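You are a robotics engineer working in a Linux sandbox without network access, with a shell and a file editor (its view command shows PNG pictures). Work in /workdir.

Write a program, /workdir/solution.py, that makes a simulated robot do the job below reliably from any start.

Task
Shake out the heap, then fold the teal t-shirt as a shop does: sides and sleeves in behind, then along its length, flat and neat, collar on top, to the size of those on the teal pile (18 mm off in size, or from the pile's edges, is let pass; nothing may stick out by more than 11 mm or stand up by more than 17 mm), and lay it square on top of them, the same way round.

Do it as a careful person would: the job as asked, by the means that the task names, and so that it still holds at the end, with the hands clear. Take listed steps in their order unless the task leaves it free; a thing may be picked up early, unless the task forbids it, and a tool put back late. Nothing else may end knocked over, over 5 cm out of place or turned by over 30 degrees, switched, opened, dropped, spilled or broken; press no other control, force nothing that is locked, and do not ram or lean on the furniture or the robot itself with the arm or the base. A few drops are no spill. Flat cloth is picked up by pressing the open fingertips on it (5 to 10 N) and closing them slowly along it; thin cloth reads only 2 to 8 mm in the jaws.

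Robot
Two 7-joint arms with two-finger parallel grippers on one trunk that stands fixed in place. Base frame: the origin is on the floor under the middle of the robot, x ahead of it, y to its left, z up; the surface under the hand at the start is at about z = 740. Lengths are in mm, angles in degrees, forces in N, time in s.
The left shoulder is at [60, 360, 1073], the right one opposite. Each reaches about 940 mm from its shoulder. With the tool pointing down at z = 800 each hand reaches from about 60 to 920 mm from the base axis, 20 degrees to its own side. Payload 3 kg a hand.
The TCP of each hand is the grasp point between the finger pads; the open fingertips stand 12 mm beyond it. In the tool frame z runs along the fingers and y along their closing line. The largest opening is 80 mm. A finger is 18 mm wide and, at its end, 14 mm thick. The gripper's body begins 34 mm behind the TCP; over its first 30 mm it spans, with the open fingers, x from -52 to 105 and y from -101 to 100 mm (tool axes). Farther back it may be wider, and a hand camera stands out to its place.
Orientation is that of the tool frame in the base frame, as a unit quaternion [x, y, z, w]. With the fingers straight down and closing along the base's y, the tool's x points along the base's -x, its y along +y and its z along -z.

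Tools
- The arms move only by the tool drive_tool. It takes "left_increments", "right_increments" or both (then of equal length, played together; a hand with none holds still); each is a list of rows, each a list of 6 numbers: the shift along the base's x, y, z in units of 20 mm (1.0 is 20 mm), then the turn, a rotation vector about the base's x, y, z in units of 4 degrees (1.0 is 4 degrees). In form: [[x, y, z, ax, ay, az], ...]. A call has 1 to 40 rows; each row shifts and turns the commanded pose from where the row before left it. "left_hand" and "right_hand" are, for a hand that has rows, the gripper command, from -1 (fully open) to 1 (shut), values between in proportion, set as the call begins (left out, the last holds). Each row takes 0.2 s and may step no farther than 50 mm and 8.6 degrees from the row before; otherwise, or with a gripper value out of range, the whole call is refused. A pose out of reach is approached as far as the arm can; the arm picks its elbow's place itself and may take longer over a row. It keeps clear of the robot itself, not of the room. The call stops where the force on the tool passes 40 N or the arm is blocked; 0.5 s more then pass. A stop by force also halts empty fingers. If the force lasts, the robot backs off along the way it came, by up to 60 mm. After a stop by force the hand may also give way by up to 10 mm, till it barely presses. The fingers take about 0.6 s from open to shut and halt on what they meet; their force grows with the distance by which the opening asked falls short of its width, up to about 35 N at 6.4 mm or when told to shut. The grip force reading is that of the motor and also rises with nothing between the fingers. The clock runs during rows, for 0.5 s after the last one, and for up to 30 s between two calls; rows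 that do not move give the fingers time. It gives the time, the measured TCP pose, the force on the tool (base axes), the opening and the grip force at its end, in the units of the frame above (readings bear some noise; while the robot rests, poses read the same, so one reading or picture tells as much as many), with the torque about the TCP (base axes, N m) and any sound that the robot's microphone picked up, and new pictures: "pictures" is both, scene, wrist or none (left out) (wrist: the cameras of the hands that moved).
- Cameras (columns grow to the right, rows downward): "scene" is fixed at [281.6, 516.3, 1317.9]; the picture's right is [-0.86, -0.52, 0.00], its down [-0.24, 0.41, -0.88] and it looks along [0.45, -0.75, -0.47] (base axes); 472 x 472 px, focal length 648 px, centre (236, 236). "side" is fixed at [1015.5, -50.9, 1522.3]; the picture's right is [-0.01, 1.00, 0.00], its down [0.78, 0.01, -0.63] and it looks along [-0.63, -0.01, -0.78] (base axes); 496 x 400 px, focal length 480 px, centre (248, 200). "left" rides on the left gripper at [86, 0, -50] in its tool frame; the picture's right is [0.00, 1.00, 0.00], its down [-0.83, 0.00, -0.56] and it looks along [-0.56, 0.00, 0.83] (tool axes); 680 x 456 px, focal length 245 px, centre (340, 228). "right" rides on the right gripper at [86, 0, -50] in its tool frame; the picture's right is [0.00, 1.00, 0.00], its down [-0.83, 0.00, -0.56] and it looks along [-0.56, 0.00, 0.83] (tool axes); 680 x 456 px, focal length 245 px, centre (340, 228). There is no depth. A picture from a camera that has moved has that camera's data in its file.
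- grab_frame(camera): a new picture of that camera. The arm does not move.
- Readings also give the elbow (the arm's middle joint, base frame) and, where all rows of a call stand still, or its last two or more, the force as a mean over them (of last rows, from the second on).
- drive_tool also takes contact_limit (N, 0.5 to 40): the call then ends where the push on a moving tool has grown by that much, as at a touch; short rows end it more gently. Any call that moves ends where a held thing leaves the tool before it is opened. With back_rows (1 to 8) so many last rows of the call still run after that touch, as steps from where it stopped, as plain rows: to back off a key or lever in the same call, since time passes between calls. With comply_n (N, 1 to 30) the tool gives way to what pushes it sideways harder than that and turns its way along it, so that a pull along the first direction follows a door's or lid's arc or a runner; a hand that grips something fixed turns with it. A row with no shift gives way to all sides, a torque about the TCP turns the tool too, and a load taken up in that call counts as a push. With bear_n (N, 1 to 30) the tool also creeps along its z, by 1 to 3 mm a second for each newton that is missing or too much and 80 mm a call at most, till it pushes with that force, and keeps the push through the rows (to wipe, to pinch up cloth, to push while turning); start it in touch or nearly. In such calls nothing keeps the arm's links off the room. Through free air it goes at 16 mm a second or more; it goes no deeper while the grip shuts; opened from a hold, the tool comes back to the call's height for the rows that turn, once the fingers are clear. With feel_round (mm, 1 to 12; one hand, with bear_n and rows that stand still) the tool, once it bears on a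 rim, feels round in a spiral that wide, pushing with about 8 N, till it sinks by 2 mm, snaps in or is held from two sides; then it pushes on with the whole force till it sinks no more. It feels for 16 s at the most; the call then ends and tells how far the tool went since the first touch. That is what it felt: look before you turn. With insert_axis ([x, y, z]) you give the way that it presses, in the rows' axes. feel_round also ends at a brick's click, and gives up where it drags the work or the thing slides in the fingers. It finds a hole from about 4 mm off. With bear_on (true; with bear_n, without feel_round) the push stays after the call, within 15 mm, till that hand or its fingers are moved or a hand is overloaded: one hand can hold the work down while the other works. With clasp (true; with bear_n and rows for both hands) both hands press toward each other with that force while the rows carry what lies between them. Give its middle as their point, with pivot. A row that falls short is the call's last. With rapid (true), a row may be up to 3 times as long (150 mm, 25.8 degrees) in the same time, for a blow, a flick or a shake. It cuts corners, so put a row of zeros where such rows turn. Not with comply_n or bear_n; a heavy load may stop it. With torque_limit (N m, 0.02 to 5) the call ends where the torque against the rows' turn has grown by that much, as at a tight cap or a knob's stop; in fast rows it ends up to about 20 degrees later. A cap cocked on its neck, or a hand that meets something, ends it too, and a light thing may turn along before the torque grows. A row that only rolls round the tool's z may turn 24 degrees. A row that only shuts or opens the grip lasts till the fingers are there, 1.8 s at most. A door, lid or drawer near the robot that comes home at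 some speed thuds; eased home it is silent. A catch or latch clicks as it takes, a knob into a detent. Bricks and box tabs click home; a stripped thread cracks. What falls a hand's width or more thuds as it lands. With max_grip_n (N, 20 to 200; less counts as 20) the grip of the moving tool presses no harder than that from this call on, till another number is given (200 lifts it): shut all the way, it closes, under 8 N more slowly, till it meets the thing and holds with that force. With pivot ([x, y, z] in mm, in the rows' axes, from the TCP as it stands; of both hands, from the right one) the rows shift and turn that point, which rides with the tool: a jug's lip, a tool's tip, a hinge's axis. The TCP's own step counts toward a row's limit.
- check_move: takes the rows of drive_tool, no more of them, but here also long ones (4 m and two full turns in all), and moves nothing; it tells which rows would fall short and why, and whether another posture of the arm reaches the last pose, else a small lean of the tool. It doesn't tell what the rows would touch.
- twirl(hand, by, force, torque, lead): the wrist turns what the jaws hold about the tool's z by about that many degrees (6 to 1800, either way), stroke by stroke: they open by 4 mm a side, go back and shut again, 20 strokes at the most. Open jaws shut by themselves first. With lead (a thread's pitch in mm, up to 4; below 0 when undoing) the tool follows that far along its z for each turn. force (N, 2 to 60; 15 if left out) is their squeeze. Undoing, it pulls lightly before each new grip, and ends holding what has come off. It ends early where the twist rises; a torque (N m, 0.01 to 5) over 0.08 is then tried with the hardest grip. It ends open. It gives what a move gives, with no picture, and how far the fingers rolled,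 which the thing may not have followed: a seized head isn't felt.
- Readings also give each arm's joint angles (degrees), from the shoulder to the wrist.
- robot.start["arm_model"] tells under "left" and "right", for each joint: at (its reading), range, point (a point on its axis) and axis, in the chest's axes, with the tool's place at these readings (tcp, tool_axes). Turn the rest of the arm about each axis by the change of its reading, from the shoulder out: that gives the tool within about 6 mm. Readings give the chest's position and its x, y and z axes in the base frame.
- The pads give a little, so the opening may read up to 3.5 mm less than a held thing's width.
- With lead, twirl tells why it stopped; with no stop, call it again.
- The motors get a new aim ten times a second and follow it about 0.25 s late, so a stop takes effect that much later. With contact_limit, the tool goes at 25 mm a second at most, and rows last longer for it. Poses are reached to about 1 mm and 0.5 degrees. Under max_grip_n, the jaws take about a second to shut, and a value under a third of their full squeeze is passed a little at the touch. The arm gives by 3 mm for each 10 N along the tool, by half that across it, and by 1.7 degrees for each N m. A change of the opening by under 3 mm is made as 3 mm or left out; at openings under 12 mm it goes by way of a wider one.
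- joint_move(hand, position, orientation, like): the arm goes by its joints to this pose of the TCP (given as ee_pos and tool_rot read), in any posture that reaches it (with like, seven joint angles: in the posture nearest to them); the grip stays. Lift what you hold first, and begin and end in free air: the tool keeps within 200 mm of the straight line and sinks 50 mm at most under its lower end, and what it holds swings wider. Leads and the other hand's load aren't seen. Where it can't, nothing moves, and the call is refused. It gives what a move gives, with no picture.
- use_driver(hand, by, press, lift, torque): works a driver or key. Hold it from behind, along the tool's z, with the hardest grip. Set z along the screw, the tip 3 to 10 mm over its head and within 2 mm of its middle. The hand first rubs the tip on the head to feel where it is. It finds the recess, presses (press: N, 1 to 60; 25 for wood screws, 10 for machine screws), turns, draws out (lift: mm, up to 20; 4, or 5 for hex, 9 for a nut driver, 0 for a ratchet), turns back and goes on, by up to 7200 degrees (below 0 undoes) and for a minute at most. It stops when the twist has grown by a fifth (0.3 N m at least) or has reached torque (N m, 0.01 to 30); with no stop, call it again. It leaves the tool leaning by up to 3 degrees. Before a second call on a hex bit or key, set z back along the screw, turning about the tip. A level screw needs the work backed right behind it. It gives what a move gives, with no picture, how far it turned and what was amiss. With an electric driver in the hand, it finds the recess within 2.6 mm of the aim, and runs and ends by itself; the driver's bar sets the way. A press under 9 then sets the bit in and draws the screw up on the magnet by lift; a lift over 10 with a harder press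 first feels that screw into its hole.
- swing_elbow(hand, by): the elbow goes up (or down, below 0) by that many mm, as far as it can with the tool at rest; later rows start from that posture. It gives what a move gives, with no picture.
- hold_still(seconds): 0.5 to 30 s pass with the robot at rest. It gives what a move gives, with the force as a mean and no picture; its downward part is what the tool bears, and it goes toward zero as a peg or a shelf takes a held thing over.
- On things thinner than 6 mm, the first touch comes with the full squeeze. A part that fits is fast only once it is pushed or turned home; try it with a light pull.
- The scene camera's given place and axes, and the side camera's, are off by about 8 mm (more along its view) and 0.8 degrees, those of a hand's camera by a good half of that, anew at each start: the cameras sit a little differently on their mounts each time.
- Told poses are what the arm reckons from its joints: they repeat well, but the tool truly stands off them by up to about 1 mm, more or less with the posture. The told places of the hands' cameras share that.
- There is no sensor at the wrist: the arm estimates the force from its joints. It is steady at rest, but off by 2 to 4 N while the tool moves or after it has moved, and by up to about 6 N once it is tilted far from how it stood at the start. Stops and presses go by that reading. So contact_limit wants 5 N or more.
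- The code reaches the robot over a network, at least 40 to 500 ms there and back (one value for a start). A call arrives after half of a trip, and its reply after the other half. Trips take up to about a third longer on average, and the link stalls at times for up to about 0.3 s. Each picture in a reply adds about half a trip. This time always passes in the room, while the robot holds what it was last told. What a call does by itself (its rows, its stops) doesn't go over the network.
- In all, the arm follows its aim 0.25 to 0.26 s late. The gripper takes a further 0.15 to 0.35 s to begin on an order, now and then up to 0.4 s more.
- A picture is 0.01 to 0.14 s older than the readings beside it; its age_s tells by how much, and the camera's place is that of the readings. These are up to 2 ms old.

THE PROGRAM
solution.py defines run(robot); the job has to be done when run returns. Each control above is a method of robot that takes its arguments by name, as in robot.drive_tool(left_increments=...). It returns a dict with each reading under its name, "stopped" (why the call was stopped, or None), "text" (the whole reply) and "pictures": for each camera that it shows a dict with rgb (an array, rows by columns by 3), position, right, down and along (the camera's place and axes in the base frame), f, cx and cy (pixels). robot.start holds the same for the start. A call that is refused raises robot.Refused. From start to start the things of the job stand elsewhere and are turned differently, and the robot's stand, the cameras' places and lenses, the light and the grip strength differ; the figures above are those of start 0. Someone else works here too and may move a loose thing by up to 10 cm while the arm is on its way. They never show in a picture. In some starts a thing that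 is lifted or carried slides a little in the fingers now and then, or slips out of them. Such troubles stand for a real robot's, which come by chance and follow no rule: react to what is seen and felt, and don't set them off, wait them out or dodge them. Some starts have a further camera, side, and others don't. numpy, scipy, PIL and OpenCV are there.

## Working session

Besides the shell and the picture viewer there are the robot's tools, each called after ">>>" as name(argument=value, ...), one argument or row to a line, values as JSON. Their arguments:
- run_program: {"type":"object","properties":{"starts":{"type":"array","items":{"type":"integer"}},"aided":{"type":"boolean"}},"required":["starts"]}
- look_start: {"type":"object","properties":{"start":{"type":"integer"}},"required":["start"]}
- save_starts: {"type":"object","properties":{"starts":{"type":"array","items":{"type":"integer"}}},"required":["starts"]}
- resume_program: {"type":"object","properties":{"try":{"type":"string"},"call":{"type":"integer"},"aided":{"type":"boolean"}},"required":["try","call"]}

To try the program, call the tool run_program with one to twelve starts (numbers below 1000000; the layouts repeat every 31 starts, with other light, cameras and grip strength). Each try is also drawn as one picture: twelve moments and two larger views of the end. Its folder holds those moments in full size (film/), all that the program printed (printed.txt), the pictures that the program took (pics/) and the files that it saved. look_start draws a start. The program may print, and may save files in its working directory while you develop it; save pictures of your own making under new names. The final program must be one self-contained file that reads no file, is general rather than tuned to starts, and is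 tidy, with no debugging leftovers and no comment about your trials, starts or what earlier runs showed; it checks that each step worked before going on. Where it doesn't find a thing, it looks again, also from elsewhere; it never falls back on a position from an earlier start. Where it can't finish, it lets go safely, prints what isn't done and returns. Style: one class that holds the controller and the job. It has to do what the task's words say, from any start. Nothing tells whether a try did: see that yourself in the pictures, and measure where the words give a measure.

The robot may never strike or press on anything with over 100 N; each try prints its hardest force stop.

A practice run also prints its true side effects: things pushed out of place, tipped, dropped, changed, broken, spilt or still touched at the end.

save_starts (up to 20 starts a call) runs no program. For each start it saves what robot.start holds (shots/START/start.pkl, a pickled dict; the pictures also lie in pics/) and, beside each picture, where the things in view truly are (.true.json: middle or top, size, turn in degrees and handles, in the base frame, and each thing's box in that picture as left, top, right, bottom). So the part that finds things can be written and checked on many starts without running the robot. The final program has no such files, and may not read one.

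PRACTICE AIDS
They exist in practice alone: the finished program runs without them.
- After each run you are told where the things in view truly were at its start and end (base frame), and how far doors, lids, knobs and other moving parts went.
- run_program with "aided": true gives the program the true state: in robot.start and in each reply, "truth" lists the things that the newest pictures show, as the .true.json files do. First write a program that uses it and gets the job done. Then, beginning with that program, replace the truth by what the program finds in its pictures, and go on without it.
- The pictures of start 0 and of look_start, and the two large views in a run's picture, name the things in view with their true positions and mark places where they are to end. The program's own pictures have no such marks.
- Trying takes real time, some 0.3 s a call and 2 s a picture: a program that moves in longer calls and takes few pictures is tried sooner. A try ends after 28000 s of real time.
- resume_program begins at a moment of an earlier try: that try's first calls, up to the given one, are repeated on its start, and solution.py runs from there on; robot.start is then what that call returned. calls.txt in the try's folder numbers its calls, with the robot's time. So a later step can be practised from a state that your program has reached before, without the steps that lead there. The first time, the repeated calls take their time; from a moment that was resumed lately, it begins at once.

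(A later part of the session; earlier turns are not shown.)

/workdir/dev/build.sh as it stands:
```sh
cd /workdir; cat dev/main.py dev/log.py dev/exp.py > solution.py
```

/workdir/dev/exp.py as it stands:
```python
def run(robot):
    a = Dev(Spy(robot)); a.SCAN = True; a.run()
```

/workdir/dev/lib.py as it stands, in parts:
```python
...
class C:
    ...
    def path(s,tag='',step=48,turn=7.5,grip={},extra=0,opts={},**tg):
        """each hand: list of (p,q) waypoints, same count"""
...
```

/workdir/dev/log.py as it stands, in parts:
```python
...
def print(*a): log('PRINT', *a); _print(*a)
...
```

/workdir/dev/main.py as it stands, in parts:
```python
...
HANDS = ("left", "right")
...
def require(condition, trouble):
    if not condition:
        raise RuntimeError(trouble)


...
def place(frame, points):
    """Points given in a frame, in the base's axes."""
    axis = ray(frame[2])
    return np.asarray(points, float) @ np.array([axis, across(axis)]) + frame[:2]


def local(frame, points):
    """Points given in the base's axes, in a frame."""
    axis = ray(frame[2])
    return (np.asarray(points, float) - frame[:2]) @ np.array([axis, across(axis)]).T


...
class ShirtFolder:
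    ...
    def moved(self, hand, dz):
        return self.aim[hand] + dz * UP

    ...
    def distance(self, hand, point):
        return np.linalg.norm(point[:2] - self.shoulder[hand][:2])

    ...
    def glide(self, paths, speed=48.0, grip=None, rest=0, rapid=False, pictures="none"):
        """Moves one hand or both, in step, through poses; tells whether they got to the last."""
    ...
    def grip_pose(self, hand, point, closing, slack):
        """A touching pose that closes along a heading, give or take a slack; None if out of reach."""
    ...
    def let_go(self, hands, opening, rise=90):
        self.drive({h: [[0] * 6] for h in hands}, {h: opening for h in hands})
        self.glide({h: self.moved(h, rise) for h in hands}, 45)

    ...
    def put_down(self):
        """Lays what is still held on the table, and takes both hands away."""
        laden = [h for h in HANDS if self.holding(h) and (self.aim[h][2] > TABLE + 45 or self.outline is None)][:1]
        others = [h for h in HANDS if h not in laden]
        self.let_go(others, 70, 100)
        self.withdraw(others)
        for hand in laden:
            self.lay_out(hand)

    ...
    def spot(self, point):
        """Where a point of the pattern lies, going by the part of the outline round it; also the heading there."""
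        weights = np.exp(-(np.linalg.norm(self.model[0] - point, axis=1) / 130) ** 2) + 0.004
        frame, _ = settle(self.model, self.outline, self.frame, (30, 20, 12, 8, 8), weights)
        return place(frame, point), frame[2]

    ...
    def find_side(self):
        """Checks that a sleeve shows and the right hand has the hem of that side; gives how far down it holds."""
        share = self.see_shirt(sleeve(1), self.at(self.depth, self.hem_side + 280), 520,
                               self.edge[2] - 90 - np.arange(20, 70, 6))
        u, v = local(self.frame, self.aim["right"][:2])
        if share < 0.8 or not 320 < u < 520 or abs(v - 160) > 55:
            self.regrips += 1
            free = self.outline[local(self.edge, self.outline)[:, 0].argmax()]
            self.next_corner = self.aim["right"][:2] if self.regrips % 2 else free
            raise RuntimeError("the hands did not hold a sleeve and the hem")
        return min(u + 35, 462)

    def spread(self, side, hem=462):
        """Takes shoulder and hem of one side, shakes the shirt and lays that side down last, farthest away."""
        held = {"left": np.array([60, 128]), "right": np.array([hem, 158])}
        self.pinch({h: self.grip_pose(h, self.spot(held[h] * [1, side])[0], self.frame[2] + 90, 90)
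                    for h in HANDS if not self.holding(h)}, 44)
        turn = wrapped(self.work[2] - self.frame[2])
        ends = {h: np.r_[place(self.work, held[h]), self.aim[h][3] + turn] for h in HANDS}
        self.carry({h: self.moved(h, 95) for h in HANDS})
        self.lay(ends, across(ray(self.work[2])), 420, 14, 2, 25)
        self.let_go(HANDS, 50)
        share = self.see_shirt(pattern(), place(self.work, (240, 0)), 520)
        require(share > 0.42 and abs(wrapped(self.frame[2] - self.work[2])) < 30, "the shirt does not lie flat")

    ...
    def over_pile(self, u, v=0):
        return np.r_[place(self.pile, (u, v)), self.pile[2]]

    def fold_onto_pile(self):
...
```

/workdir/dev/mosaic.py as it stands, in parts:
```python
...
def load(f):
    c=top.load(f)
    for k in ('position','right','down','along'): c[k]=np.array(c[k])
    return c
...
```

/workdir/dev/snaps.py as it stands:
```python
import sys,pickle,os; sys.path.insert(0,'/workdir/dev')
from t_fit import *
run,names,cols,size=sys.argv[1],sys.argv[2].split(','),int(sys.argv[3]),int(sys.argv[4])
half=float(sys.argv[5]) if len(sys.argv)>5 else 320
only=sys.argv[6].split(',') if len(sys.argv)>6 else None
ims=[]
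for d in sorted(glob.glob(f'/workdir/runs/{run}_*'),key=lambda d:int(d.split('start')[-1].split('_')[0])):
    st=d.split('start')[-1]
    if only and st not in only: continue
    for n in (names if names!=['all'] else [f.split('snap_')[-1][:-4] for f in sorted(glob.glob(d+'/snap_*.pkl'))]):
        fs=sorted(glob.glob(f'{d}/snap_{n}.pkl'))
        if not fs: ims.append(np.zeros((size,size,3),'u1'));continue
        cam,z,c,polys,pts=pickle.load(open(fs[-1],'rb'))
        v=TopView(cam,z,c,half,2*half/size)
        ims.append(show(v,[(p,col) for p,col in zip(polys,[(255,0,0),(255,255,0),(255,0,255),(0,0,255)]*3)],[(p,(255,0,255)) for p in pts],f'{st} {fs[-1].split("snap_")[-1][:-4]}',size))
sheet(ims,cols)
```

```bash
cd /workdir; for s in 131 162 193 122 153 184 249 258 260 266 270 275; do echo == $s; grep -h 'STACK\|TRUE\|widths' runs/052_start$s/log.txt | cut -c1-200; done; python3 dev/snaps.py 052 all 8 235 330 184; cp /tmp/m.png /tmp/m1.png; python3 dev/snaps.py 052 all 8 235 330 193;  cp /tmp/m.png /tmp/m2.png; grep -h 'PRINT\|^fit' runs/052_start184/log.txt | cut -c1-100
```

```text
== 131
   widths -100/98 -101/98 -100/99 -99/100 -100/105 -100/109 -98/113 -96/116 -98/98 length 241 max 217
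STACK [-117, -101] [124, 116] print [[-34, -15]]
   TRUE corners [-103, -102] [108, -90] [86, 119] [-104, 101] hem [126, 41] [99, -72] neck [108, -20] top 32.0 pile [([495, -243], -141.0), ([499, -252], -144.0)]
== 162
   widths -101/102 -104/104 -104/104 -105/106 -106/109 -108/110 -109/110 -108/108 -103/101 length 249 max 219
STACK [-121, -109] [129, 110] print [[-43, 4]]
   TRUE corners [-112, -98] [87, -105] [131, 74] [-113, 93] hem [118, 35] [102, -46] neck [98, 19] top 34.0 pile [([494, -241], -141.0), ([498, -251], -144.0)]
== 193
== 122
   widths -89/95 -95/99 -100/101 -106/104 -110/108 -111/111 -111/115 -111/116 -108/115 length 247 max 228
STACK [-122, -112] [125, 117] print [[-44, -3]]
   TRUE corners [-106, -88] [87, -114] [128, 98] [-102, 97] hem [128, 98] [89, -80] neck [107, -7] top 37.0 pile [([524, -189], -144.0), ([527, -199], -147.0)]
== 153
   widths -95/91 -100/97 -102/98 -104/102 -105/105 -108/109 -108/113 -104/116 -98/112 length 244 max 224
STACK [-126, -108] [119, 116] print [[-43, -2]]
   TRUE corners [-122, -79] [99, -99] [83, 119] [-113, 93] hem [121, 19] [78, -80] neck [107, 2] top 35.0 pile [([524, -189], -144.0), ([527, -200], -147.0)]
== 184
== 249
   widths -105/87 -103/91 -101/91 -102/93 -102/96 -104/101 -105/106 -106/107 -104/103 length 241 max 213
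STACK [-126, -107] [115, 107] print [[-42, -16]]
   TRUE corners [-119, -100] [97, -104] [90, 107] [-111, 90] hem [111, 52] [101, -43] neck [107, -22] top 34.0 pile [([476, -321], -90.0), ([485, -317], -92.0)]
== 258
   widths -96/96 -98/98 -100/96 -101/96 -104/97 -105/99 -104/100 -103/101 -99/101 length 243 max 206
STACK [-124, -105] [119, 102] print [[-46, -1]]
   TRUE corners [-120, 90] [-118, -95] [100, -98] [110, 98] hem [118, 61] [105, -54] neck [110, -7] top 28.0 pile [([525, -174], -87.0), ([535, -168], -90.0)]
== 260
   widths -106/93 -105/94 -101/96 -100/99 -100/101 -100/105 -100/104 -100/102 -98/97 length 245 max 211
STACK [-127, -106] [119, 105] print [[-51, -8]]
   TRUE corners [-114, 93] [-118, -103] [105, -87] [113, 87] hem [121, 65] [108, -78] neck [104, -11] top 35.0 pile [([612, -330], -83.0), ([624, -320], -86.0)]
== 266
   widths -102/100 -102/99 -103/100 -103/100 -104/102 -103/103 -102/104 -102/102 -100/101 length 241 max 207
STACK [-129, -104] [113, 104] print [[-46, -4]]
   TRUE corners [-114, -102] [96, -96] [102, 87] [-118, 97] hem [105, 47] [93, -12] neck [103, -5] top 34.0 pile [([572, -134], -91.0), ([581, -131], -93.0)]
== 270
   widths -100/95 -101/100 -98/100 -100/103 -101/104 -103/105 -105/106 -104/107 -104/104 length 243 max 212
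STACK [-129, -106] [114, 107] print [[-50, -4]]
   TRUE corners [-111, 97] [-117, -100] [94, -104] [89, 107] hem [84, 85] [96, -16] neck [106, -4] top 33.0 pile [([457, -307], -90.0), ([466, -304], -93.0)]
== 275
   widths -106/99 -108/98 -110/98 -110/99 -113/102 -113/102 -112/103 -111/105 -108/103 length 242 max 219
STACK [-127, -114] [116, 105] print [[-49, -5]]
   TRUE corners [-116, 94] [-117, -109] [87, -112] [109, 102] hem [119, 64] [98, -40] neck [101, -13] top 30.0 pile [([634, -184], -84.0), ([646, -175], -87.0)]
fit diag 0.78 [925, 192, -188] False
PRINT Setback: the hands did not hold a sleeve and the hem.
fit diag 1.0 [930, 180, -185] False
fit flat 0.47 [835, 378, 239] False
PRINT Setback: a pinch came up empty.
fit diag 0.51 [999, 192, -205] True
PRINT Setback: the hands did not hold a sleeve and the hem.
fit diag 1.0 [934, 212, -187] False
fit flat 0.45 [838, 380, 239] False
PRINT Setback: a pinch came up empty.
fit diag 0.49 [996, 187, -204] True
PRINT Setback: the hands did not hold a sleeve and the hem.
fit diag 1.0 [910, 167, -187] False
fit flat 0.42 [908, 295, 230] False
PRINT Setback: the shirt does not lie flat.
fit diag 0.52 [984, 172, -206] False
PRINT Setback: the hands did not hold a sleeve and the hem.
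fit diag 0.74 [794, 313, -156] False
PRINT Setback: the hands did not hold a sleeve and the hem.
fit diag 0.58 [820, 369, -146] False
PRINT Setback: the hands did not hold a sleeve and the hem.
fit diag 0.72 [754, 201, -181] False
PRINT Setback: the hands did not hold a sleeve and the hem.
fit diag 0.78 [838, 205, -172] True
PRINT Setback: the hands did not hold a sleeve and the hem.
fit diag 0.54 [995, 145, -210] False
PRINT Setback: the hands did not hold a sleeve and the hem.
fit diag 0.78 [926, 144, -185] False
PRINT Setback: the hands did not hold a sleeve and the hem.
fit diag 0.51 [804, 512, -148] False
PRINT Setback: the hands did not hold a sleeve and the hem.
PRINT Not done: the shirt does not lie folded on the pile.
```

View /tmp/m1.png

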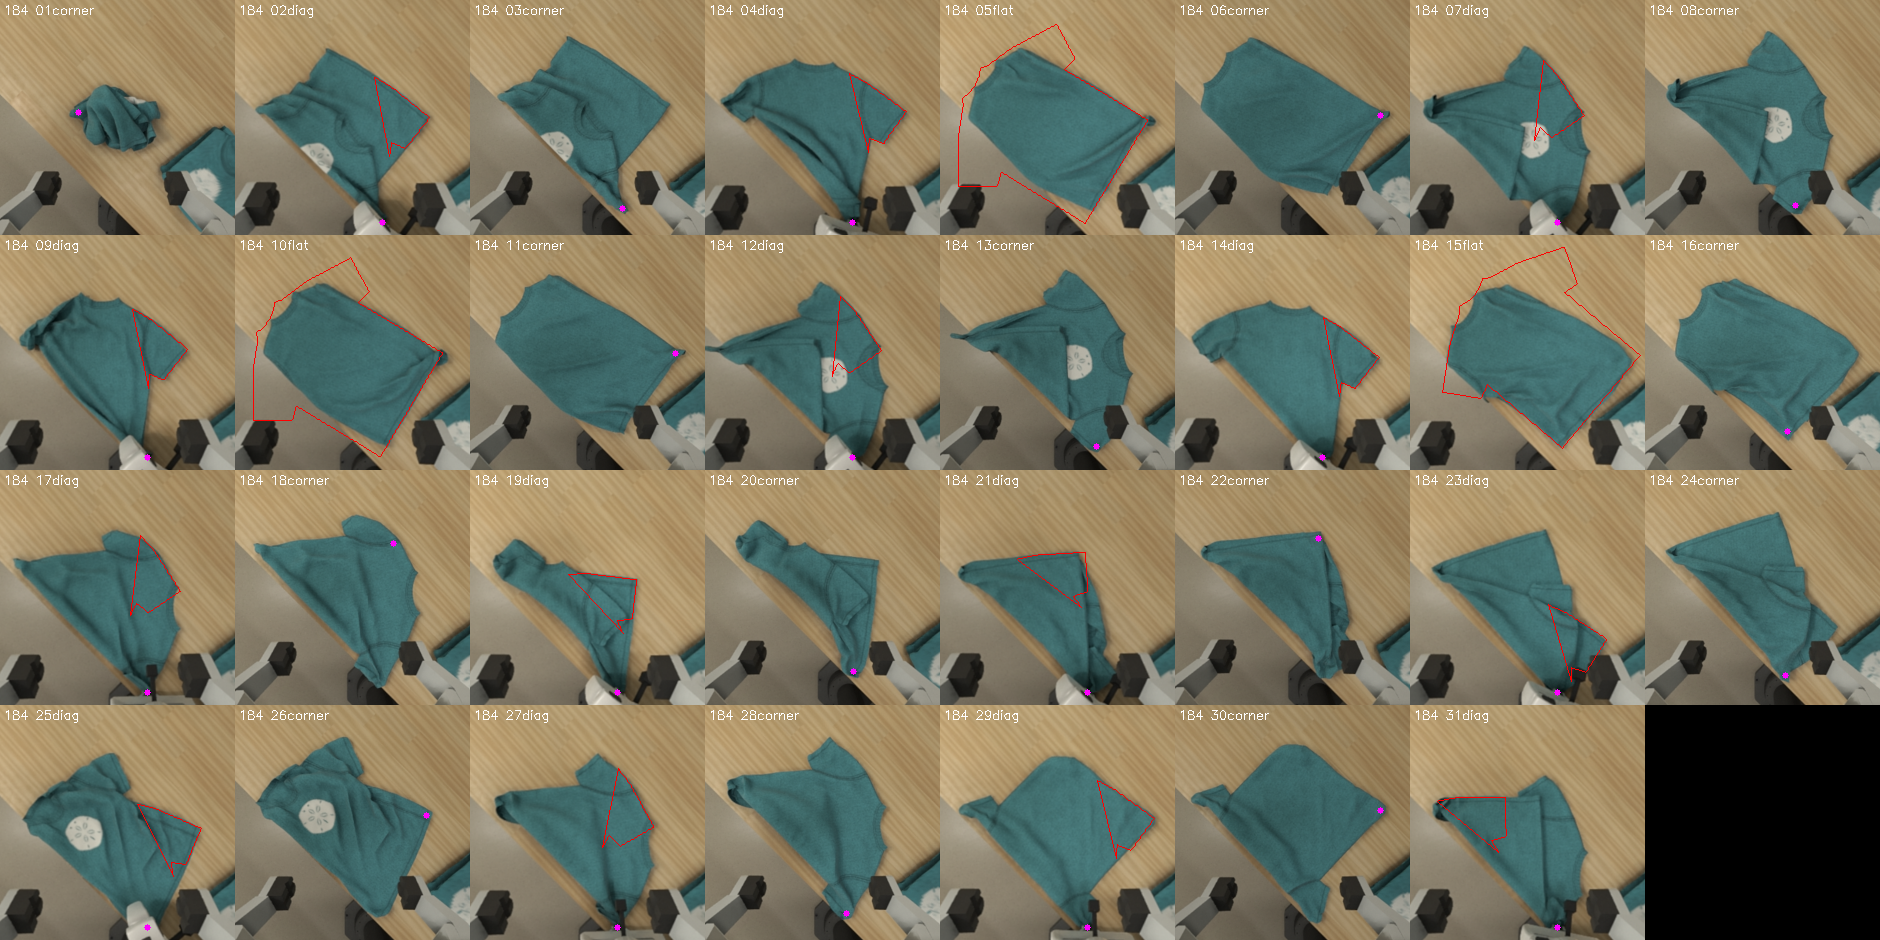

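View /tmp/m2.png

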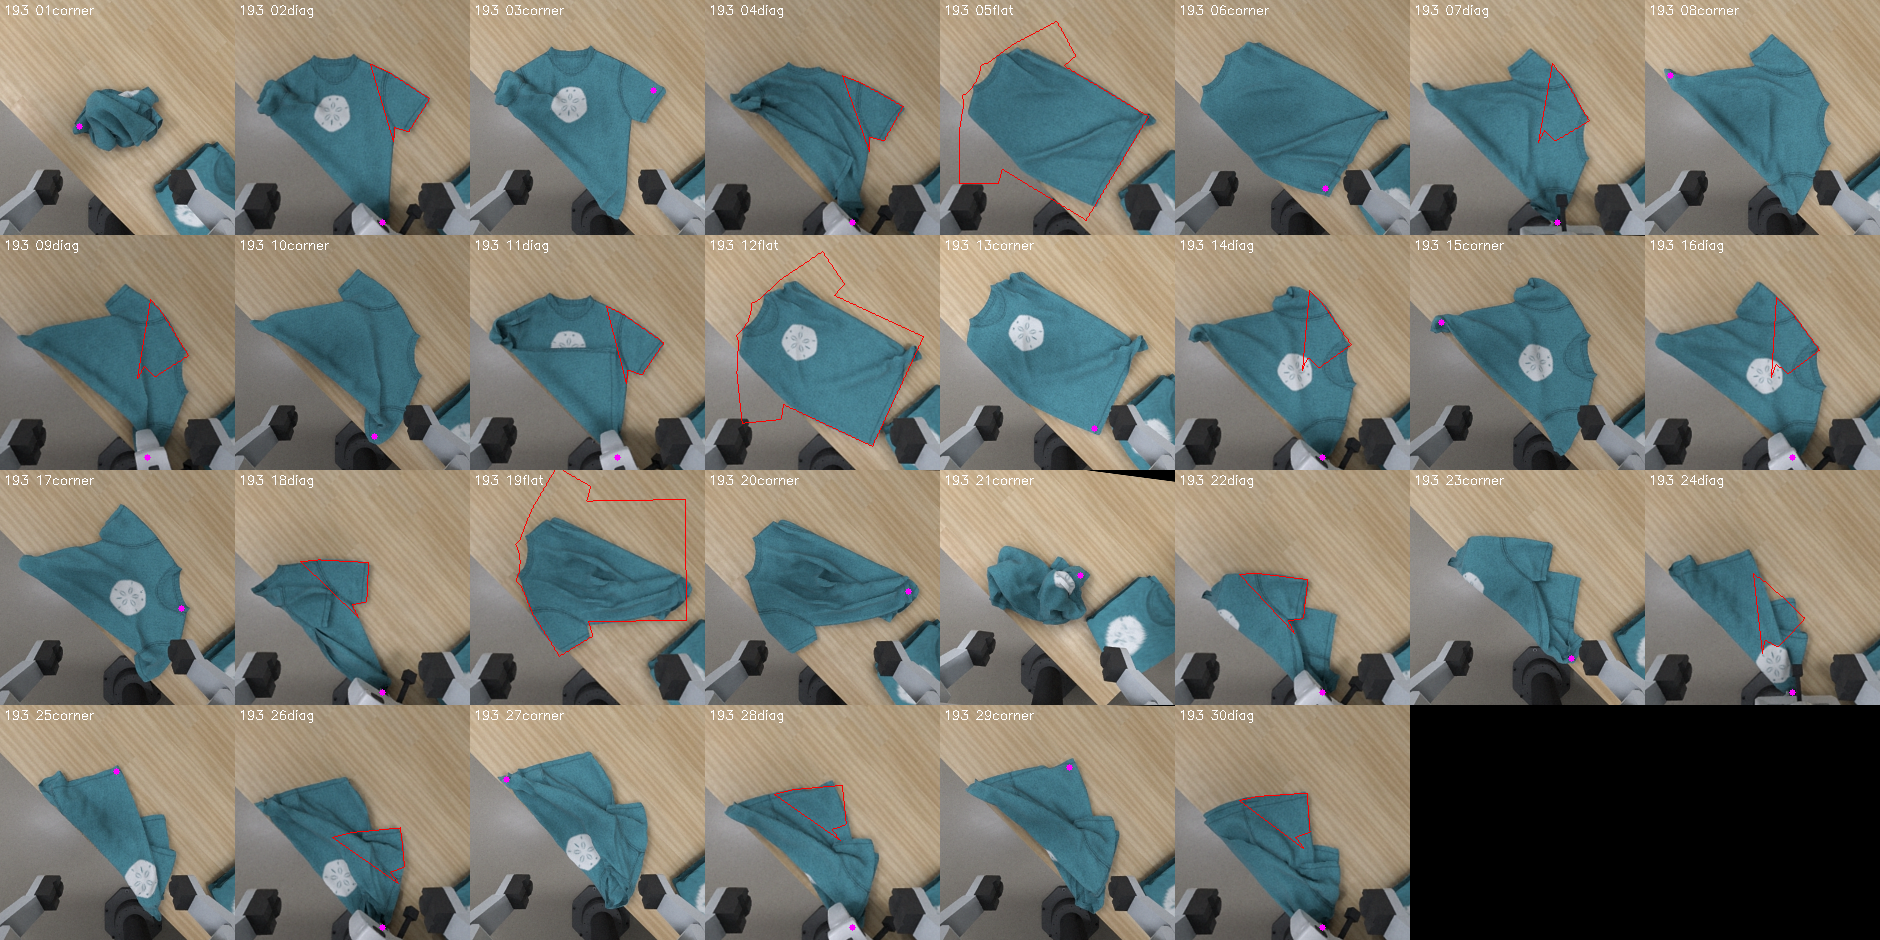

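```bash
cd /workdir; python3 dev/snaps.py 052 '*stack' 5 380 180; cp /tmp/m.png /tmp/m1.png; python3 dev/snaps.py 052 all 6 315 330 122,153,162; cat > /tmp/reach.py <<'E'
import re,sys,glob,pickle,numpy as np,os
sys.path.insert(0,'/workdir/dev')
from main import *
for f in sorted(glob.glob('/workdir/runs/05[12]_start*/state_*diag.pkl')+glob.glob('/workdir/runs/05[12]_start*/state_*flat.pkl')):
    a=ShirtFolder.__new__(ShirtFolder); a.__dict__.update(pickle.load(open(f,'rb')))
    if abs(a.edge[2])<20: continue
    side=1 if 'diag' in f else -1
    if side==-1 and a.face_up: continue
    if side==1:
        u,v=local(a.frame,a.aim['right'][:2])
        if not 320<u<520 or abs(v-160)>55: continue
    out=[]
    for p in ((60,128),(80,133),(100,138),(120,143),(46,99),(36,80),(462,158),(462,130)):
        q=a.spot(np.array(p)*[1,side])[0]
        h='left' if p[0]<200 else 'right'
        out.append(f"{int(a.distance(h,q))}/{int(local(a.edge,q)[0])}/{int(cv2.pointPolygonTest(a.outline.astype('f4'),tuple(map(float,q)),True))}{'*' if a.grip_pose(h,q,a.frame[2]+90,90) is not None else ' '}")
    print(f[14:], *out)
E
python3 /tmp/reach.py
```

```text
051_start215/state_02diag.pkl 872/322/18* 855/311/33* 837/300/50* 820/288/65* 878/312/16  883/306/13  603/45/-10* 624/26/-30*
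051_start224/state_02diag.pkl 867/296/18* 851/285/34* 835/274/50* 819/264/64* 869/285/15* 872/279/13* 531/29/-3* 550/9/-19*
051_start255/state_02diag.pkl 881/303/18  864/293/34* 848/282/50* 832/271/64* 883/293/15  886/286/12  544/36/1* 563/16/-9*
051_start255/state_06diag.pkl 870/301/18* 855/292/33* 840/282/49* 825/272/64* 870/288/16* 871/280/13* 512/49/-26* 529/29/-8*
051_start255/state_15diag.pkl 855/297/17* 839/286/34* 822/274/50* 806/262/66* 858/288/16* 861/283/13* 504/11/-26* 526/-6/-29*
051_start255/state_16flat.pkl 645/-2/2* 631/-4/0* 618/-4/0* 611/3/9* 677/23/16* 699/41/15* 541/63/10* 545/91/15*
051_start277/state_02diag.pkl 871/318/18* 854/308/34* 837/297/48* 820/286/62* 877/308/17  881/302/15  596/51/-1* 616/31/-4*
051_start286/state_02diag.pkl 866/295/17* 849/284/33* 833/273/50* 817/262/65* 868/284/15* 871/278/13* 530/28/-6* 550/8/-22*
051_start308/state_02diag.pkl 866/318/18* 849/307/34* 831/297/50* 814/286/65* 871/308/15* 875/302/13  593/49/-9* 613/30/-27*
052_start122/state_02diag.pkl 869/317/18* 852/307/34* 835/296/51* 817/285/64* 874/307/15* 878/300/12  597/52/-1* 617/33/-11*
052_start131/state_02diag.pkl 883/317/18  866/305/33* 849/293/50* 833/281/64* 887/309/16  891/304/12  536/31/-2* 556/13/-19*
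052_start131/state_04diag.pkl 859/295/17* 843/284/34* 827/273/50* 811/262/66* 861/284/16* 863/277/13* 514/25/-23* 533/6/-19*
052_start131/state_05flat.pkl 642/-11/-9* 628/-12/-11* 615/-13/-12* 602/-13/-12* 675/15/15* 696/32/15* 514/57/9* 527/83/15*
052_start131/state_13diag.pkl 840/282/17* 825/272/33* 810/262/49* 795/251/64* 840/270/16* 841/263/13* 499/8/-38* 519/-9/-35*
052_start131/state_17diag.pkl 869/304/17* 852/292/33* 835/280/50* 819/268/66* 872/295/16* 876/290/14  535/15/-11* 556/-2/-30*
052_start131/state_18flat.pkl 640/-18/-17* 625/-20/-19* 611/-22/-20* 596/-25/-24* 672/9/11* 694/27/16* 536/71/11* 547/98/13*
052_start131/state_22diag.pkl 870/299/18* 853/288/34* 837/277/50* 820/266/65* 873/290/16* 876/284/13  531/28/0* 551/9/-11*
052_start131/state_23flat.pkl 632/-15/-11* 618/-16/-13* 605/-16/-14* 593/-17/-17* 665/10/11* 687/27/15* 509/46/5* 518/72/14*
052_start131/state_29diag.pkl 831/267/17* 814/255/33* 797/242/49* 780/230/64* 836/259/17* 840/255/16* 525/-23/-40* 548/-41/-43*
052_start153/state_02diag.pkl 874/326/19* 857/315/34* 839/303/50* 821/291/65* 881/317/16  886/312/12  605/47/-1* 626/28/-16*
052_start162/state_02diag.pkl 874/297/18* 858/286/35* 842/276/51* 826/266/65* 875/285/15* 877/278/13  534/35/-7* 552/15/-7*
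052_start184/state_02diag.pkl 839/299/17* 821/286/33* 803/273/48* 784/260/64* 848/293/18* 854/289/18* 572/20/-44* 595/0/-47*
052_start184/state_04diag.pkl 854/317/17* 836/305/32* 819/293/49* 801/281/64* 860/309/17* 866/304/14* 578/31/-29* 600/13/-25*
052_start184/state_05flat.pkl 655/-5/-5* 639/-7/-8* 623/-10/-10* 607/-12/-12* 688/22/16* 711/40/14* 591/65/8* 600/92/13*
052_start184/state_09diag.pkl 841/292/18* 823/279/34* 804/266/50* 786/253/66* 850/285/15* 857/281/14* 613/-4/-62* 637/-22/-68*
052_start184/state_10flat.pkl 631/-23/-22* 616/-23/-21* 601/-24/-22* 586/-22/-20* 662/1/2* 684/17/16* 594/63/8* 602/90/14*
052_start184/state_14diag.pkl 835/307/17* 817/294/33* 799/281/50* 781/269/65* 841/300/16* 846/295/15* 563/11/-44* 586/-5/-48*
052_start184/state_15flat.pkl 679/33/18* 674/40/34* 661/40/43* 647/38/41* 705/55/18* 722/69/17* 593/66/11* 596/94/14*
052_start184/state_29diag.pkl 863/339/17* 846/327/32* 828/315/47* 811/303/59* 869/332/21* 874/328/24* 541/60/-62* 561/41/-41*
052_start184/state_31diag.pkl 760/67/18* 746/68/33* 732/68/34* 718/69/35* 757/41/13* 757/23/-4* 674/-17/-37* 683/-43/-63*
052_start193/state_02diag.pkl 877/303/17  861/292/33* 844/281/50* 828/270/65* 880/293/17  883/287/15  544/30/0* 564/11/-9*
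052_start193/state_04diag.pkl 851/285/17* 836/276/32* 821/266/48* 806/256/64* 851/273/16* 852/265/15* 506/28/-34* 525/8/-24*
052_start193/state_05flat.pkl 657/-7/-4* 642/-9/-7* 627/-12/-11* 611/-15/-15* 690/20/17* 712/39/16* 544/70/8* 556/97/15*
052_start193/state_11diag.pkl 859/289/18* 842/278/34* 825/266/49* 808/254/64* 863/281/17* 867/275/14* 538/6/-69* 559/-11/-56*
052_start193/state_18diag.pkl 763/130/17* 751/129/34* 740/129/51* 729/128/66* 754/105/14* 750/89/12* 534/40/-10* 541/13/-8*
052_start193/state_19flat.pkl 631/31/18* 630/41/35* 630/50/52* 631/60/67* 659/46/18* 678/55/17* 634/327/-8* 663/345/13*
052_start193/state_22diag.pkl 719/102/17* 707/100/33* 695/98/49* 683/95/65* 713/80/18* 710/65/17* 499/-6/-40* 509/-33/-61*
```

View /tmp/m1.png

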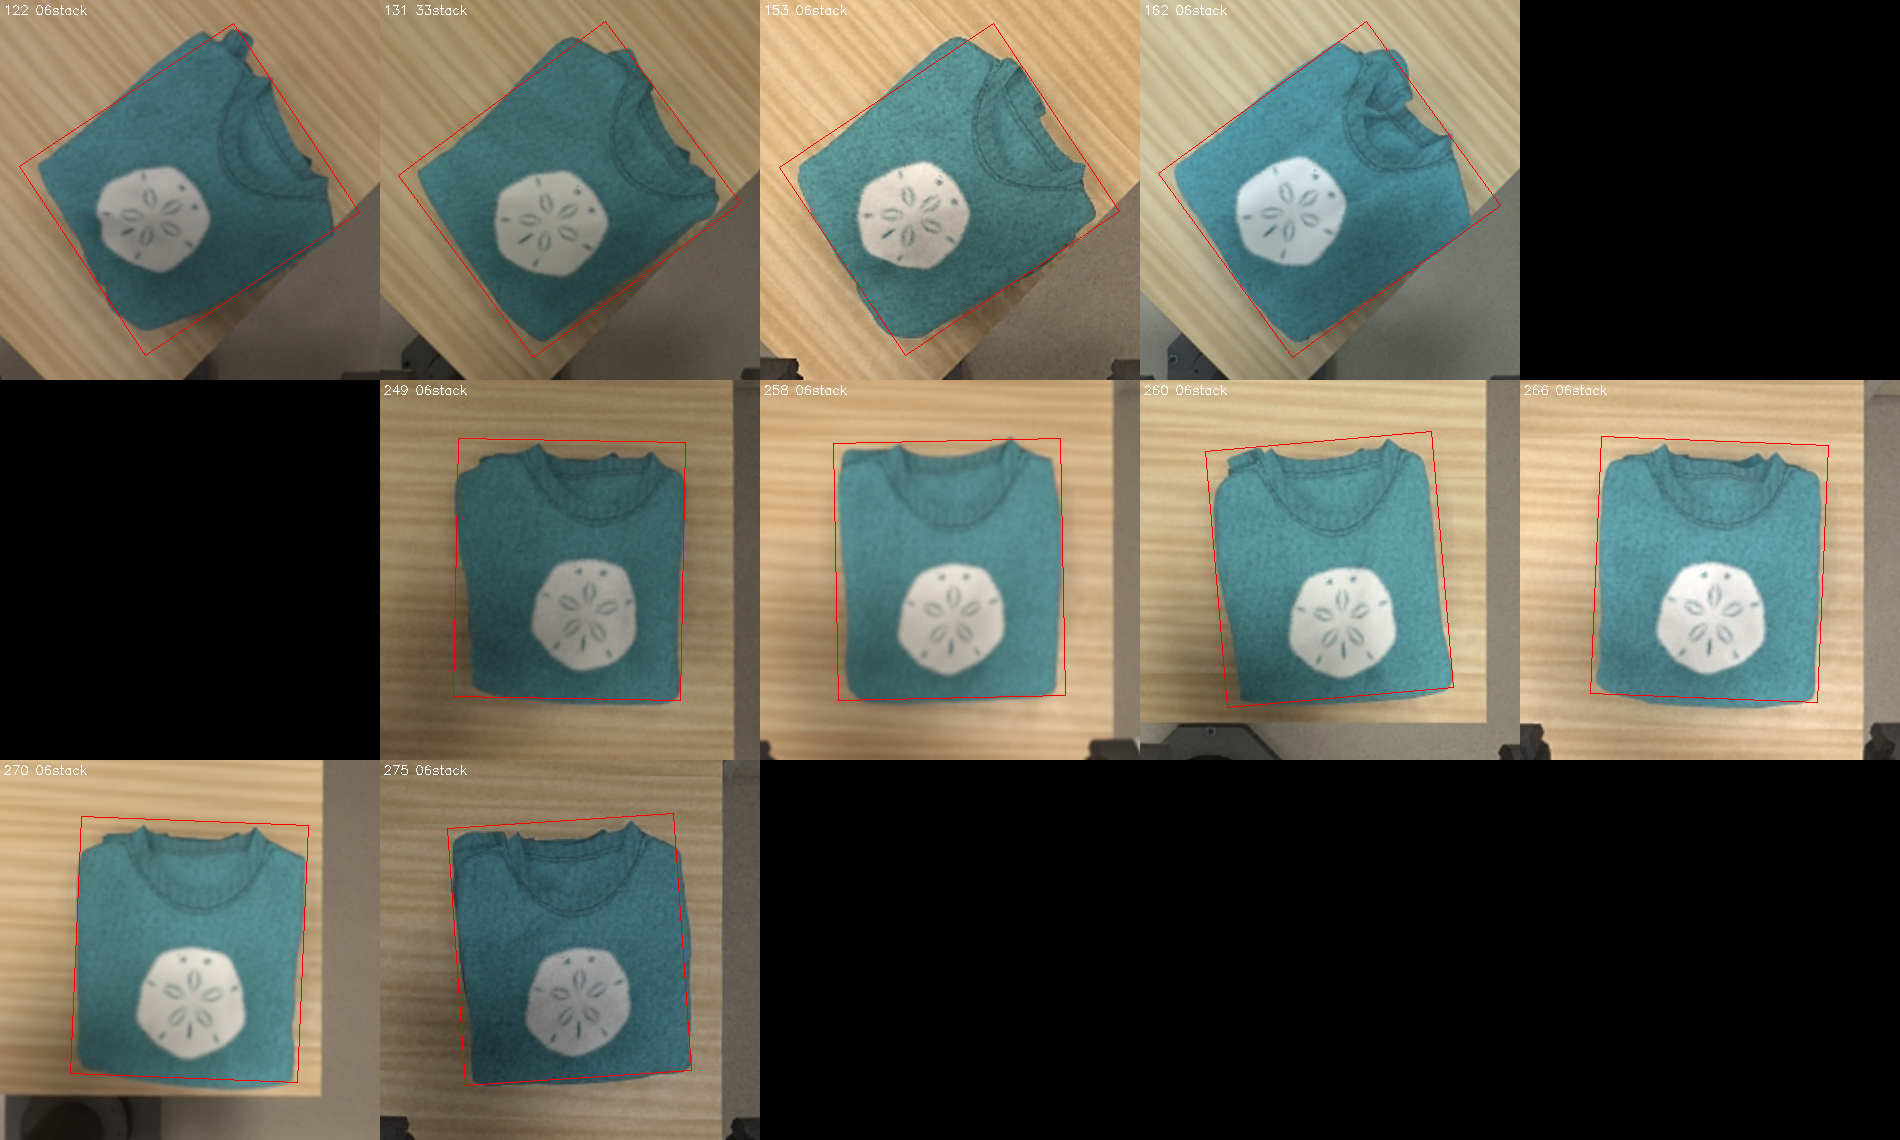

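View /tmp/m.png

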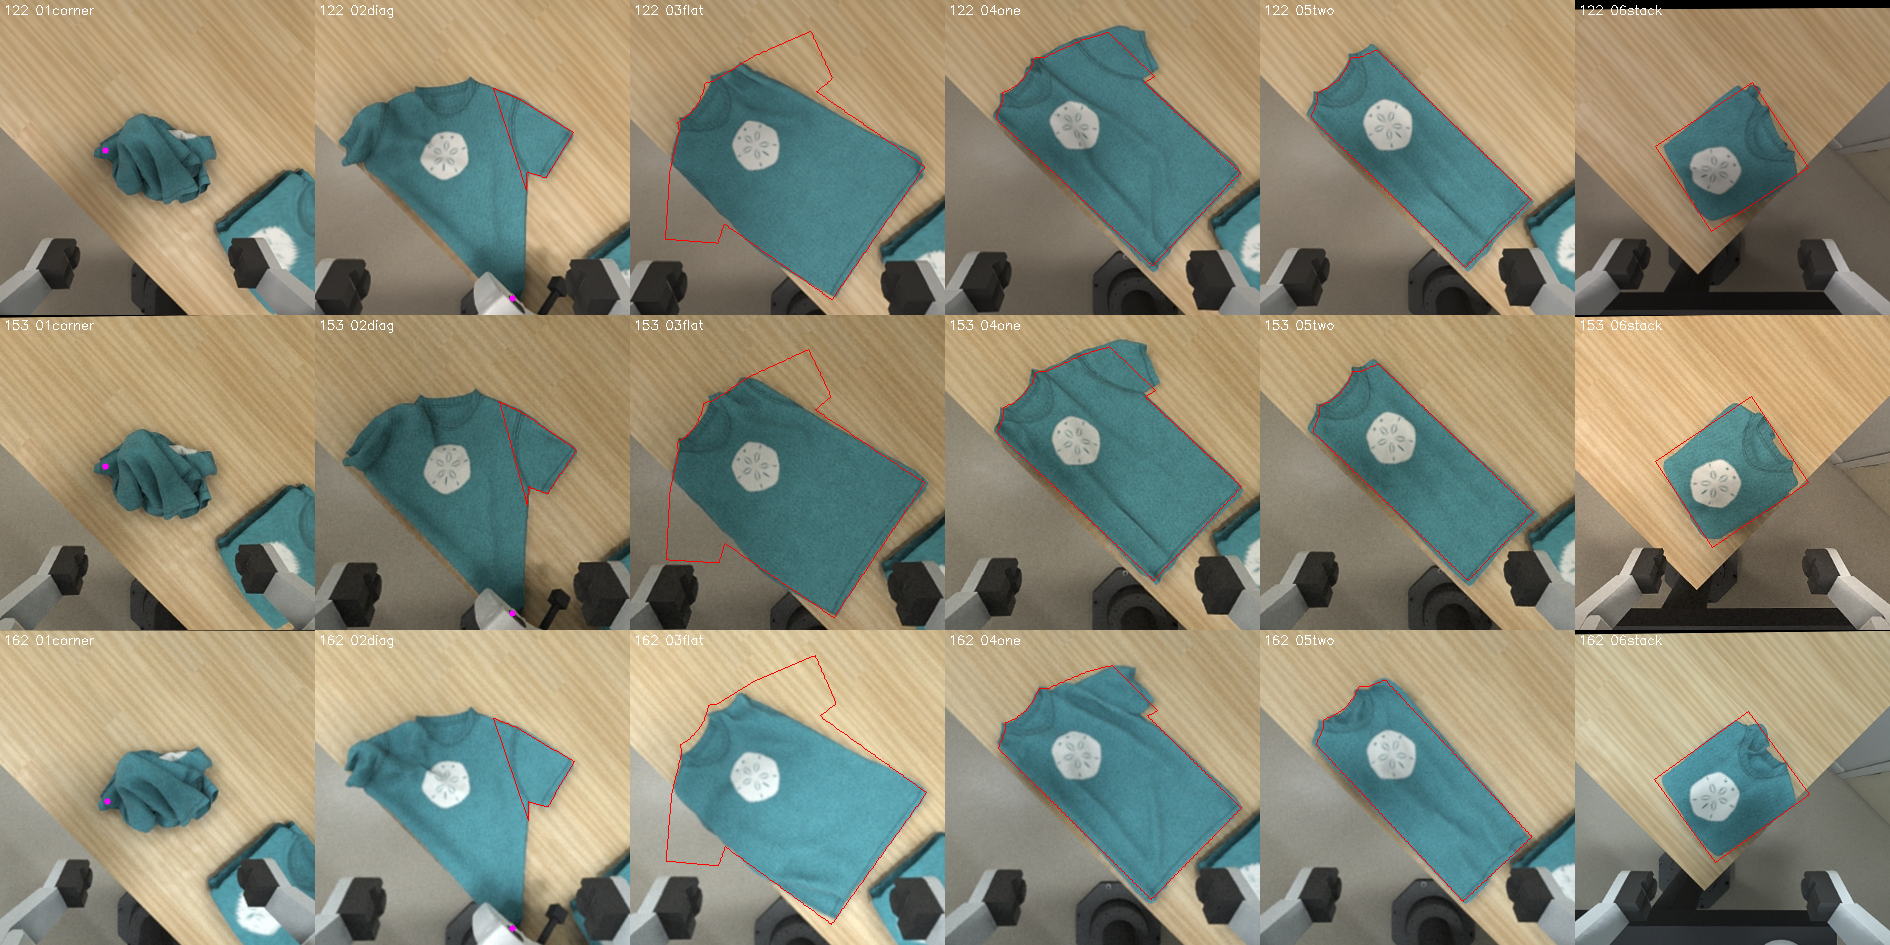

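```bash
cd /workdir; grep -h 'fit two\|fit one' runs/052_start1{22,31,53,62}/log.txt; python3 - <<'E'
s=open('dev/main.py').read()
s=s.replace('''self.aim["right"][:2] if self.regrips % 2 else free
            raise RuntimeError("the hands did not hold a sleeve and the hem")
''','''self.aim["right"][:2] if self.regrips % 3 else free
            raise RuntimeError("the hands did not hold a sleeve and the hem")
        require(self.face_up or not self.cramped, "the shirt lies face down, with no room to turn it over")
''')
s=s.replace('''        held = {"left": np.array([60, 128]), "right": np.array([hem, 158])}
''','''        for u in range(60, 110, 10):
            held = {"left": np.array([u, 113 + u / 4]), "right": np.array([hem, 158])}
            if self.distance("left", self.spot(held["left"] * [1, side])[0]) < 870:
                break
''')
s=s.replace('''        return np.r_[place(self.pile, (u, v)), self.pile[2]]
''','''        """A frame over the pile; a shirt folded with little room opens out to the left, and is set that much right."""
        return np.r_[place(self.pile, (u, v - 6 * self.cramped)), self.pile[2]]
''')
open('dev/main.py','w').write(s)
E
diff dev/main_052.py dev/main.py; awk 'length>120' dev/main.py; cp dev/main.py dev/main_053.py; sh dev/build.sh; timeout 500 python3 dev/dry.py 0 2>&1 | tail -5; tail -3 /tmp/dry_start0/log.txt; grep -h 'PRINT\|^fit' runs/052_start131/log.txt | cut -c1-100; grep -h -B3 -A3 'stopped' runs/052_start131/log.txt runs/052_start184/log.txt | cut -c1-220 | head -60
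```

```text
fit one 1.0 [853, 347, 227] True
fit two 0.98 [854, 346, 226] True
fit one 1.0 [848, 250, 224] True
fit two 0.87 [859, 248, 222] True
fit one 1.0 [854, 345, 227] True
fit two 0.98 [856, 342, 226] True
fit one 0.99 [846, 259, 225] True
fit two 0.89 [853, 249, 223] True
763c763
<             self.next_corner = self.aim["right"][:2] if self.regrips % 2 else free
---
>             self.next_corner = self.aim["right"][:2] if self.regrips % 3 else free
764a765
>         require(self.face_up or not self.cramped, "the shirt lies face down, with no room to turn it over")
769c770,773
<         held = {"left": np.array([60, 128]), "right": np.array([hem, 158])}
---
>         for u in range(60, 110, 10):
>             held = {"left": np.array([u, 113 + u / 4]), "right": np.array([hem, 158])}
>             if self.distance("left", self.spot(held["left"] * [1, side])[0]) < 870:
>                 break
880c884,885
<         return np.r_[place(self.pile, (u, v)), self.pile[2]]
---
>         """A frame over the pile; a shirt folded with little room opens out to the left, and is set that much right."""
>         return np.r_[place(self.pile, (u, v - 6 * self.cramped)), self.pile[2]]
   widths -92/91 -92/92 -91/91 -91/92 -91/92 -91/92 -91/92 -91/91 - length 207 max 184
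STACK [-105, -92] [102, 93] print [[-38, 1]]
STATE 06stack 85
fit diag 1.0 [935, 118, -184] True
PRINT Setback: the cloth lies out of reach.
fit diag 1.0 [906, 132, -181] False
fit flat 0.47 [841, 272, 236] False
PRINT Setback: a pinch came up empty.
fit diag 0.51 [992, 125, -208] True
PRINT Setback: the hands did not hold a sleeve and the hem.
fit diag 0.51 [955, 86, -208] True
PRINT Setback: the hands did not hold a sleeve and the hem.
fit diag 0.68 [780, 251, -153] False
PRINT Setback: the hands did not hold a sleeve and the hem.
fit diag 1.0 [883, 125, -181] True
fit flat 0.31 [924, 274, 226] True
PRINT Setback: the shirt does not lie flat.
PRINT Setback: the shirt did not fall open.
fit diag 1.0 [923, 123, -185] False
fit flat 0.53 [819, 303, 238] False
PRINT Setback: a pinch came up empty.
fit diag 0.54 [976, 103, -203] True
PRINT Setback: the hands did not hold a sleeve and the hem.
fit diag 1.0 [923, 140, -182] False
fit flat 0.66 [832, 268, 237] False
PRINT Setback: a pinch came up empty.
fit diag 0.55 [971, 94, -209] False
PRINT Setback: the hands did not hold a sleeve and the hem.
fit diag 0.54 [975, 88, -206] False
PRINT Setback: the hands did not hold a sleeve and the hem.
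fit diag 1.0 [892, 141, -186] True
fit flat 0.52 [813, 290, 240] True
fit one 1.0 [848, 250, 224] True
fit two 0.87 [859, 248, 222] True
#213 pinch/pinch r1 t=538.2 (1.8/6) l:[697, 303, 750] F[0, 2, 1] w0.0 r:[486, -35, 755] F[-2, -1, 8] w3.0
PRINT Setback: a pinch came up empty.
#214 let_go/put_down r1 t=540.1 (1.9/7) l:[686, 313, 748] F[-2, 4, 3] w40.9 r:[486, -35, 755] F[1, 2, 1] w70.6
     ! stopped in row 1 (left hand): the force on the tool passed its limit at 58 N (the readings are from after the stop); the commanded pose is now the measured one
#215 let_go/put_down r3 t=541.5 (1.4/5) l:[685, 314, 847] F[-1, 2, -1] w41.6 r:[486, -35, 855] F[1, 0, 0] w70.6
#216 swing/withdraw joint_move 
#217 swing/withdraw joint_move 
--
#271 pinch/pinch r1 t=680.3 (1.7/7) l:[687, 291, 750] F[-1, 1, 0] w0.0 r:[450, -35, 755] F[0, 1, 7] w3.3
PRINT Setback: a pinch came up empty.
#272 let_go/put_down r1 t=682.3 (2.0/7) l:[676, 303, 749] F[0, 2, 0] w34.6 r:[450, -35, 756] F[0, 1, 3] w53.5
     ! stopped in row 1 (left hand): the force on the tool passed its limit at 54 N (the readings are from after the stop); the commanded pose is now the measured one
#273 let_go/put_down r3 t=683.7 (1.4/5) l:[677, 300, 847] F[0, 0, -1] w30.4 r:[450, -35, 854] F[1, 1, 2] w70.0
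#274 swing/withdraw joint_move 
#275 swing/withdraw joint_move 
--
#324 pinch/pinch r7 t=812.6 (2.6/1) l:[459, 17, 779] F[-1, 2, 0] w79.5
#325 pinch/pinch r2 t=813.8 (1.2/1) l:[460, 17, 754] F[-1, 1, 0] w79.5
#326 pinch/pinch r1 t=816.1 (2.3/6) l:[460, 16, 752] F[-2, 1, 3] w4.6
     ! stopped in row 1 (left hand): the force on the tool passed its limit at 40 N (the readings are from after the stop); the commanded pose is now the measured one
#327 pinch/pinch r1 t=817.6 (1.5/5) l:[460, 17, 752] F[-1, 1, 0] w4.6
#328 take_tail/shake_out r10 t=820.8 (3.2/13) l:[557, -108, 1315] F[-1, 1, -1] w4.3
#329 shake/take_tail r4 t=824.4 (3.6/13) l:[557, -108, 1315] F[-1, 0, -1] w4.3
--
#70 pinch/pinch r8 t=163.3 (2.7/1) l:[717, -119, 781] F[-1, 0, 0] w80.0
#71 pinch/pinch r2 t=164.4 (1.1/1) l:[717, -118, 756] F[-1, 0, 0] w80.0
#72 pinch/pinch r1 t=166.1 (1.7/6) l:[717, -119, 754] F[-2, 0, 0] w4.4
     ! stopped in row 1 (left hand): the force on the tool passed its limit at 40 N (the readings are from after the stop); the commanded pose is now the measured one
#73 pinch/pinch r1 t=167.0 (0.9/6) l:[717, -119, 754] F[-2, 0, 0] w3.6
#74 take_tail/shake_out r10 t=169.8 (2.8/32) l:[558, -46, 1314] F[-1, 0, -1] w3.6
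#75 shake/take_tail r4 t=173.5 (3.7/38) l:[558, -46, 1315] F[0, -1, -1] w3.6
--
#122 pinch/pinch r1 t=286.4 (2.0/8) l:[689, 372, 748] F[1, -1, 0] w0.0 r:[491, 49, 754] F[1, 0, 5] w3.2
PRINT Setback: a pinch came up empty.
#123 let_go/put_down r1 t=288.4 (2.0/8) l:[675, 388, 743] F[-1, -2, -2] w55.0 r:[491, 48, 755] F[0, -1, 0] w70.0
     ! stopped in row 1 (left hand): the force on the tool passed its limit at 51 N (the readings are from after the stop); the commanded pose is now the measured one
#124 let_go/put_down r3 t=289.6 (1.2/5) l:[674, 388, 843] F[1, -1, -2] w55.0 r:[490, 49, 855] F[1, -1, 0] w70.0
#125 swing/withdraw joint_move 
#126 swing/withdraw joint_move 
```

```bash
cd /workdir; python3 - <<'E'
s=open('dev/main.py').read()
s=s.replace('''        others = [h for h in HANDS if h not in laden]
        self.let_go(others, 70, 100)
''','''        others = [h for h in HANDS if h not in laden]
        self.glide({h: self.moved(h, 14) for h in others})
        self.let_go(others, 70, 90)
''')
open('dev/main.py','w').write(s)
E
cp dev/main.py dev/main_053.py; sh dev/build.sh
```

```text
(no output)
```

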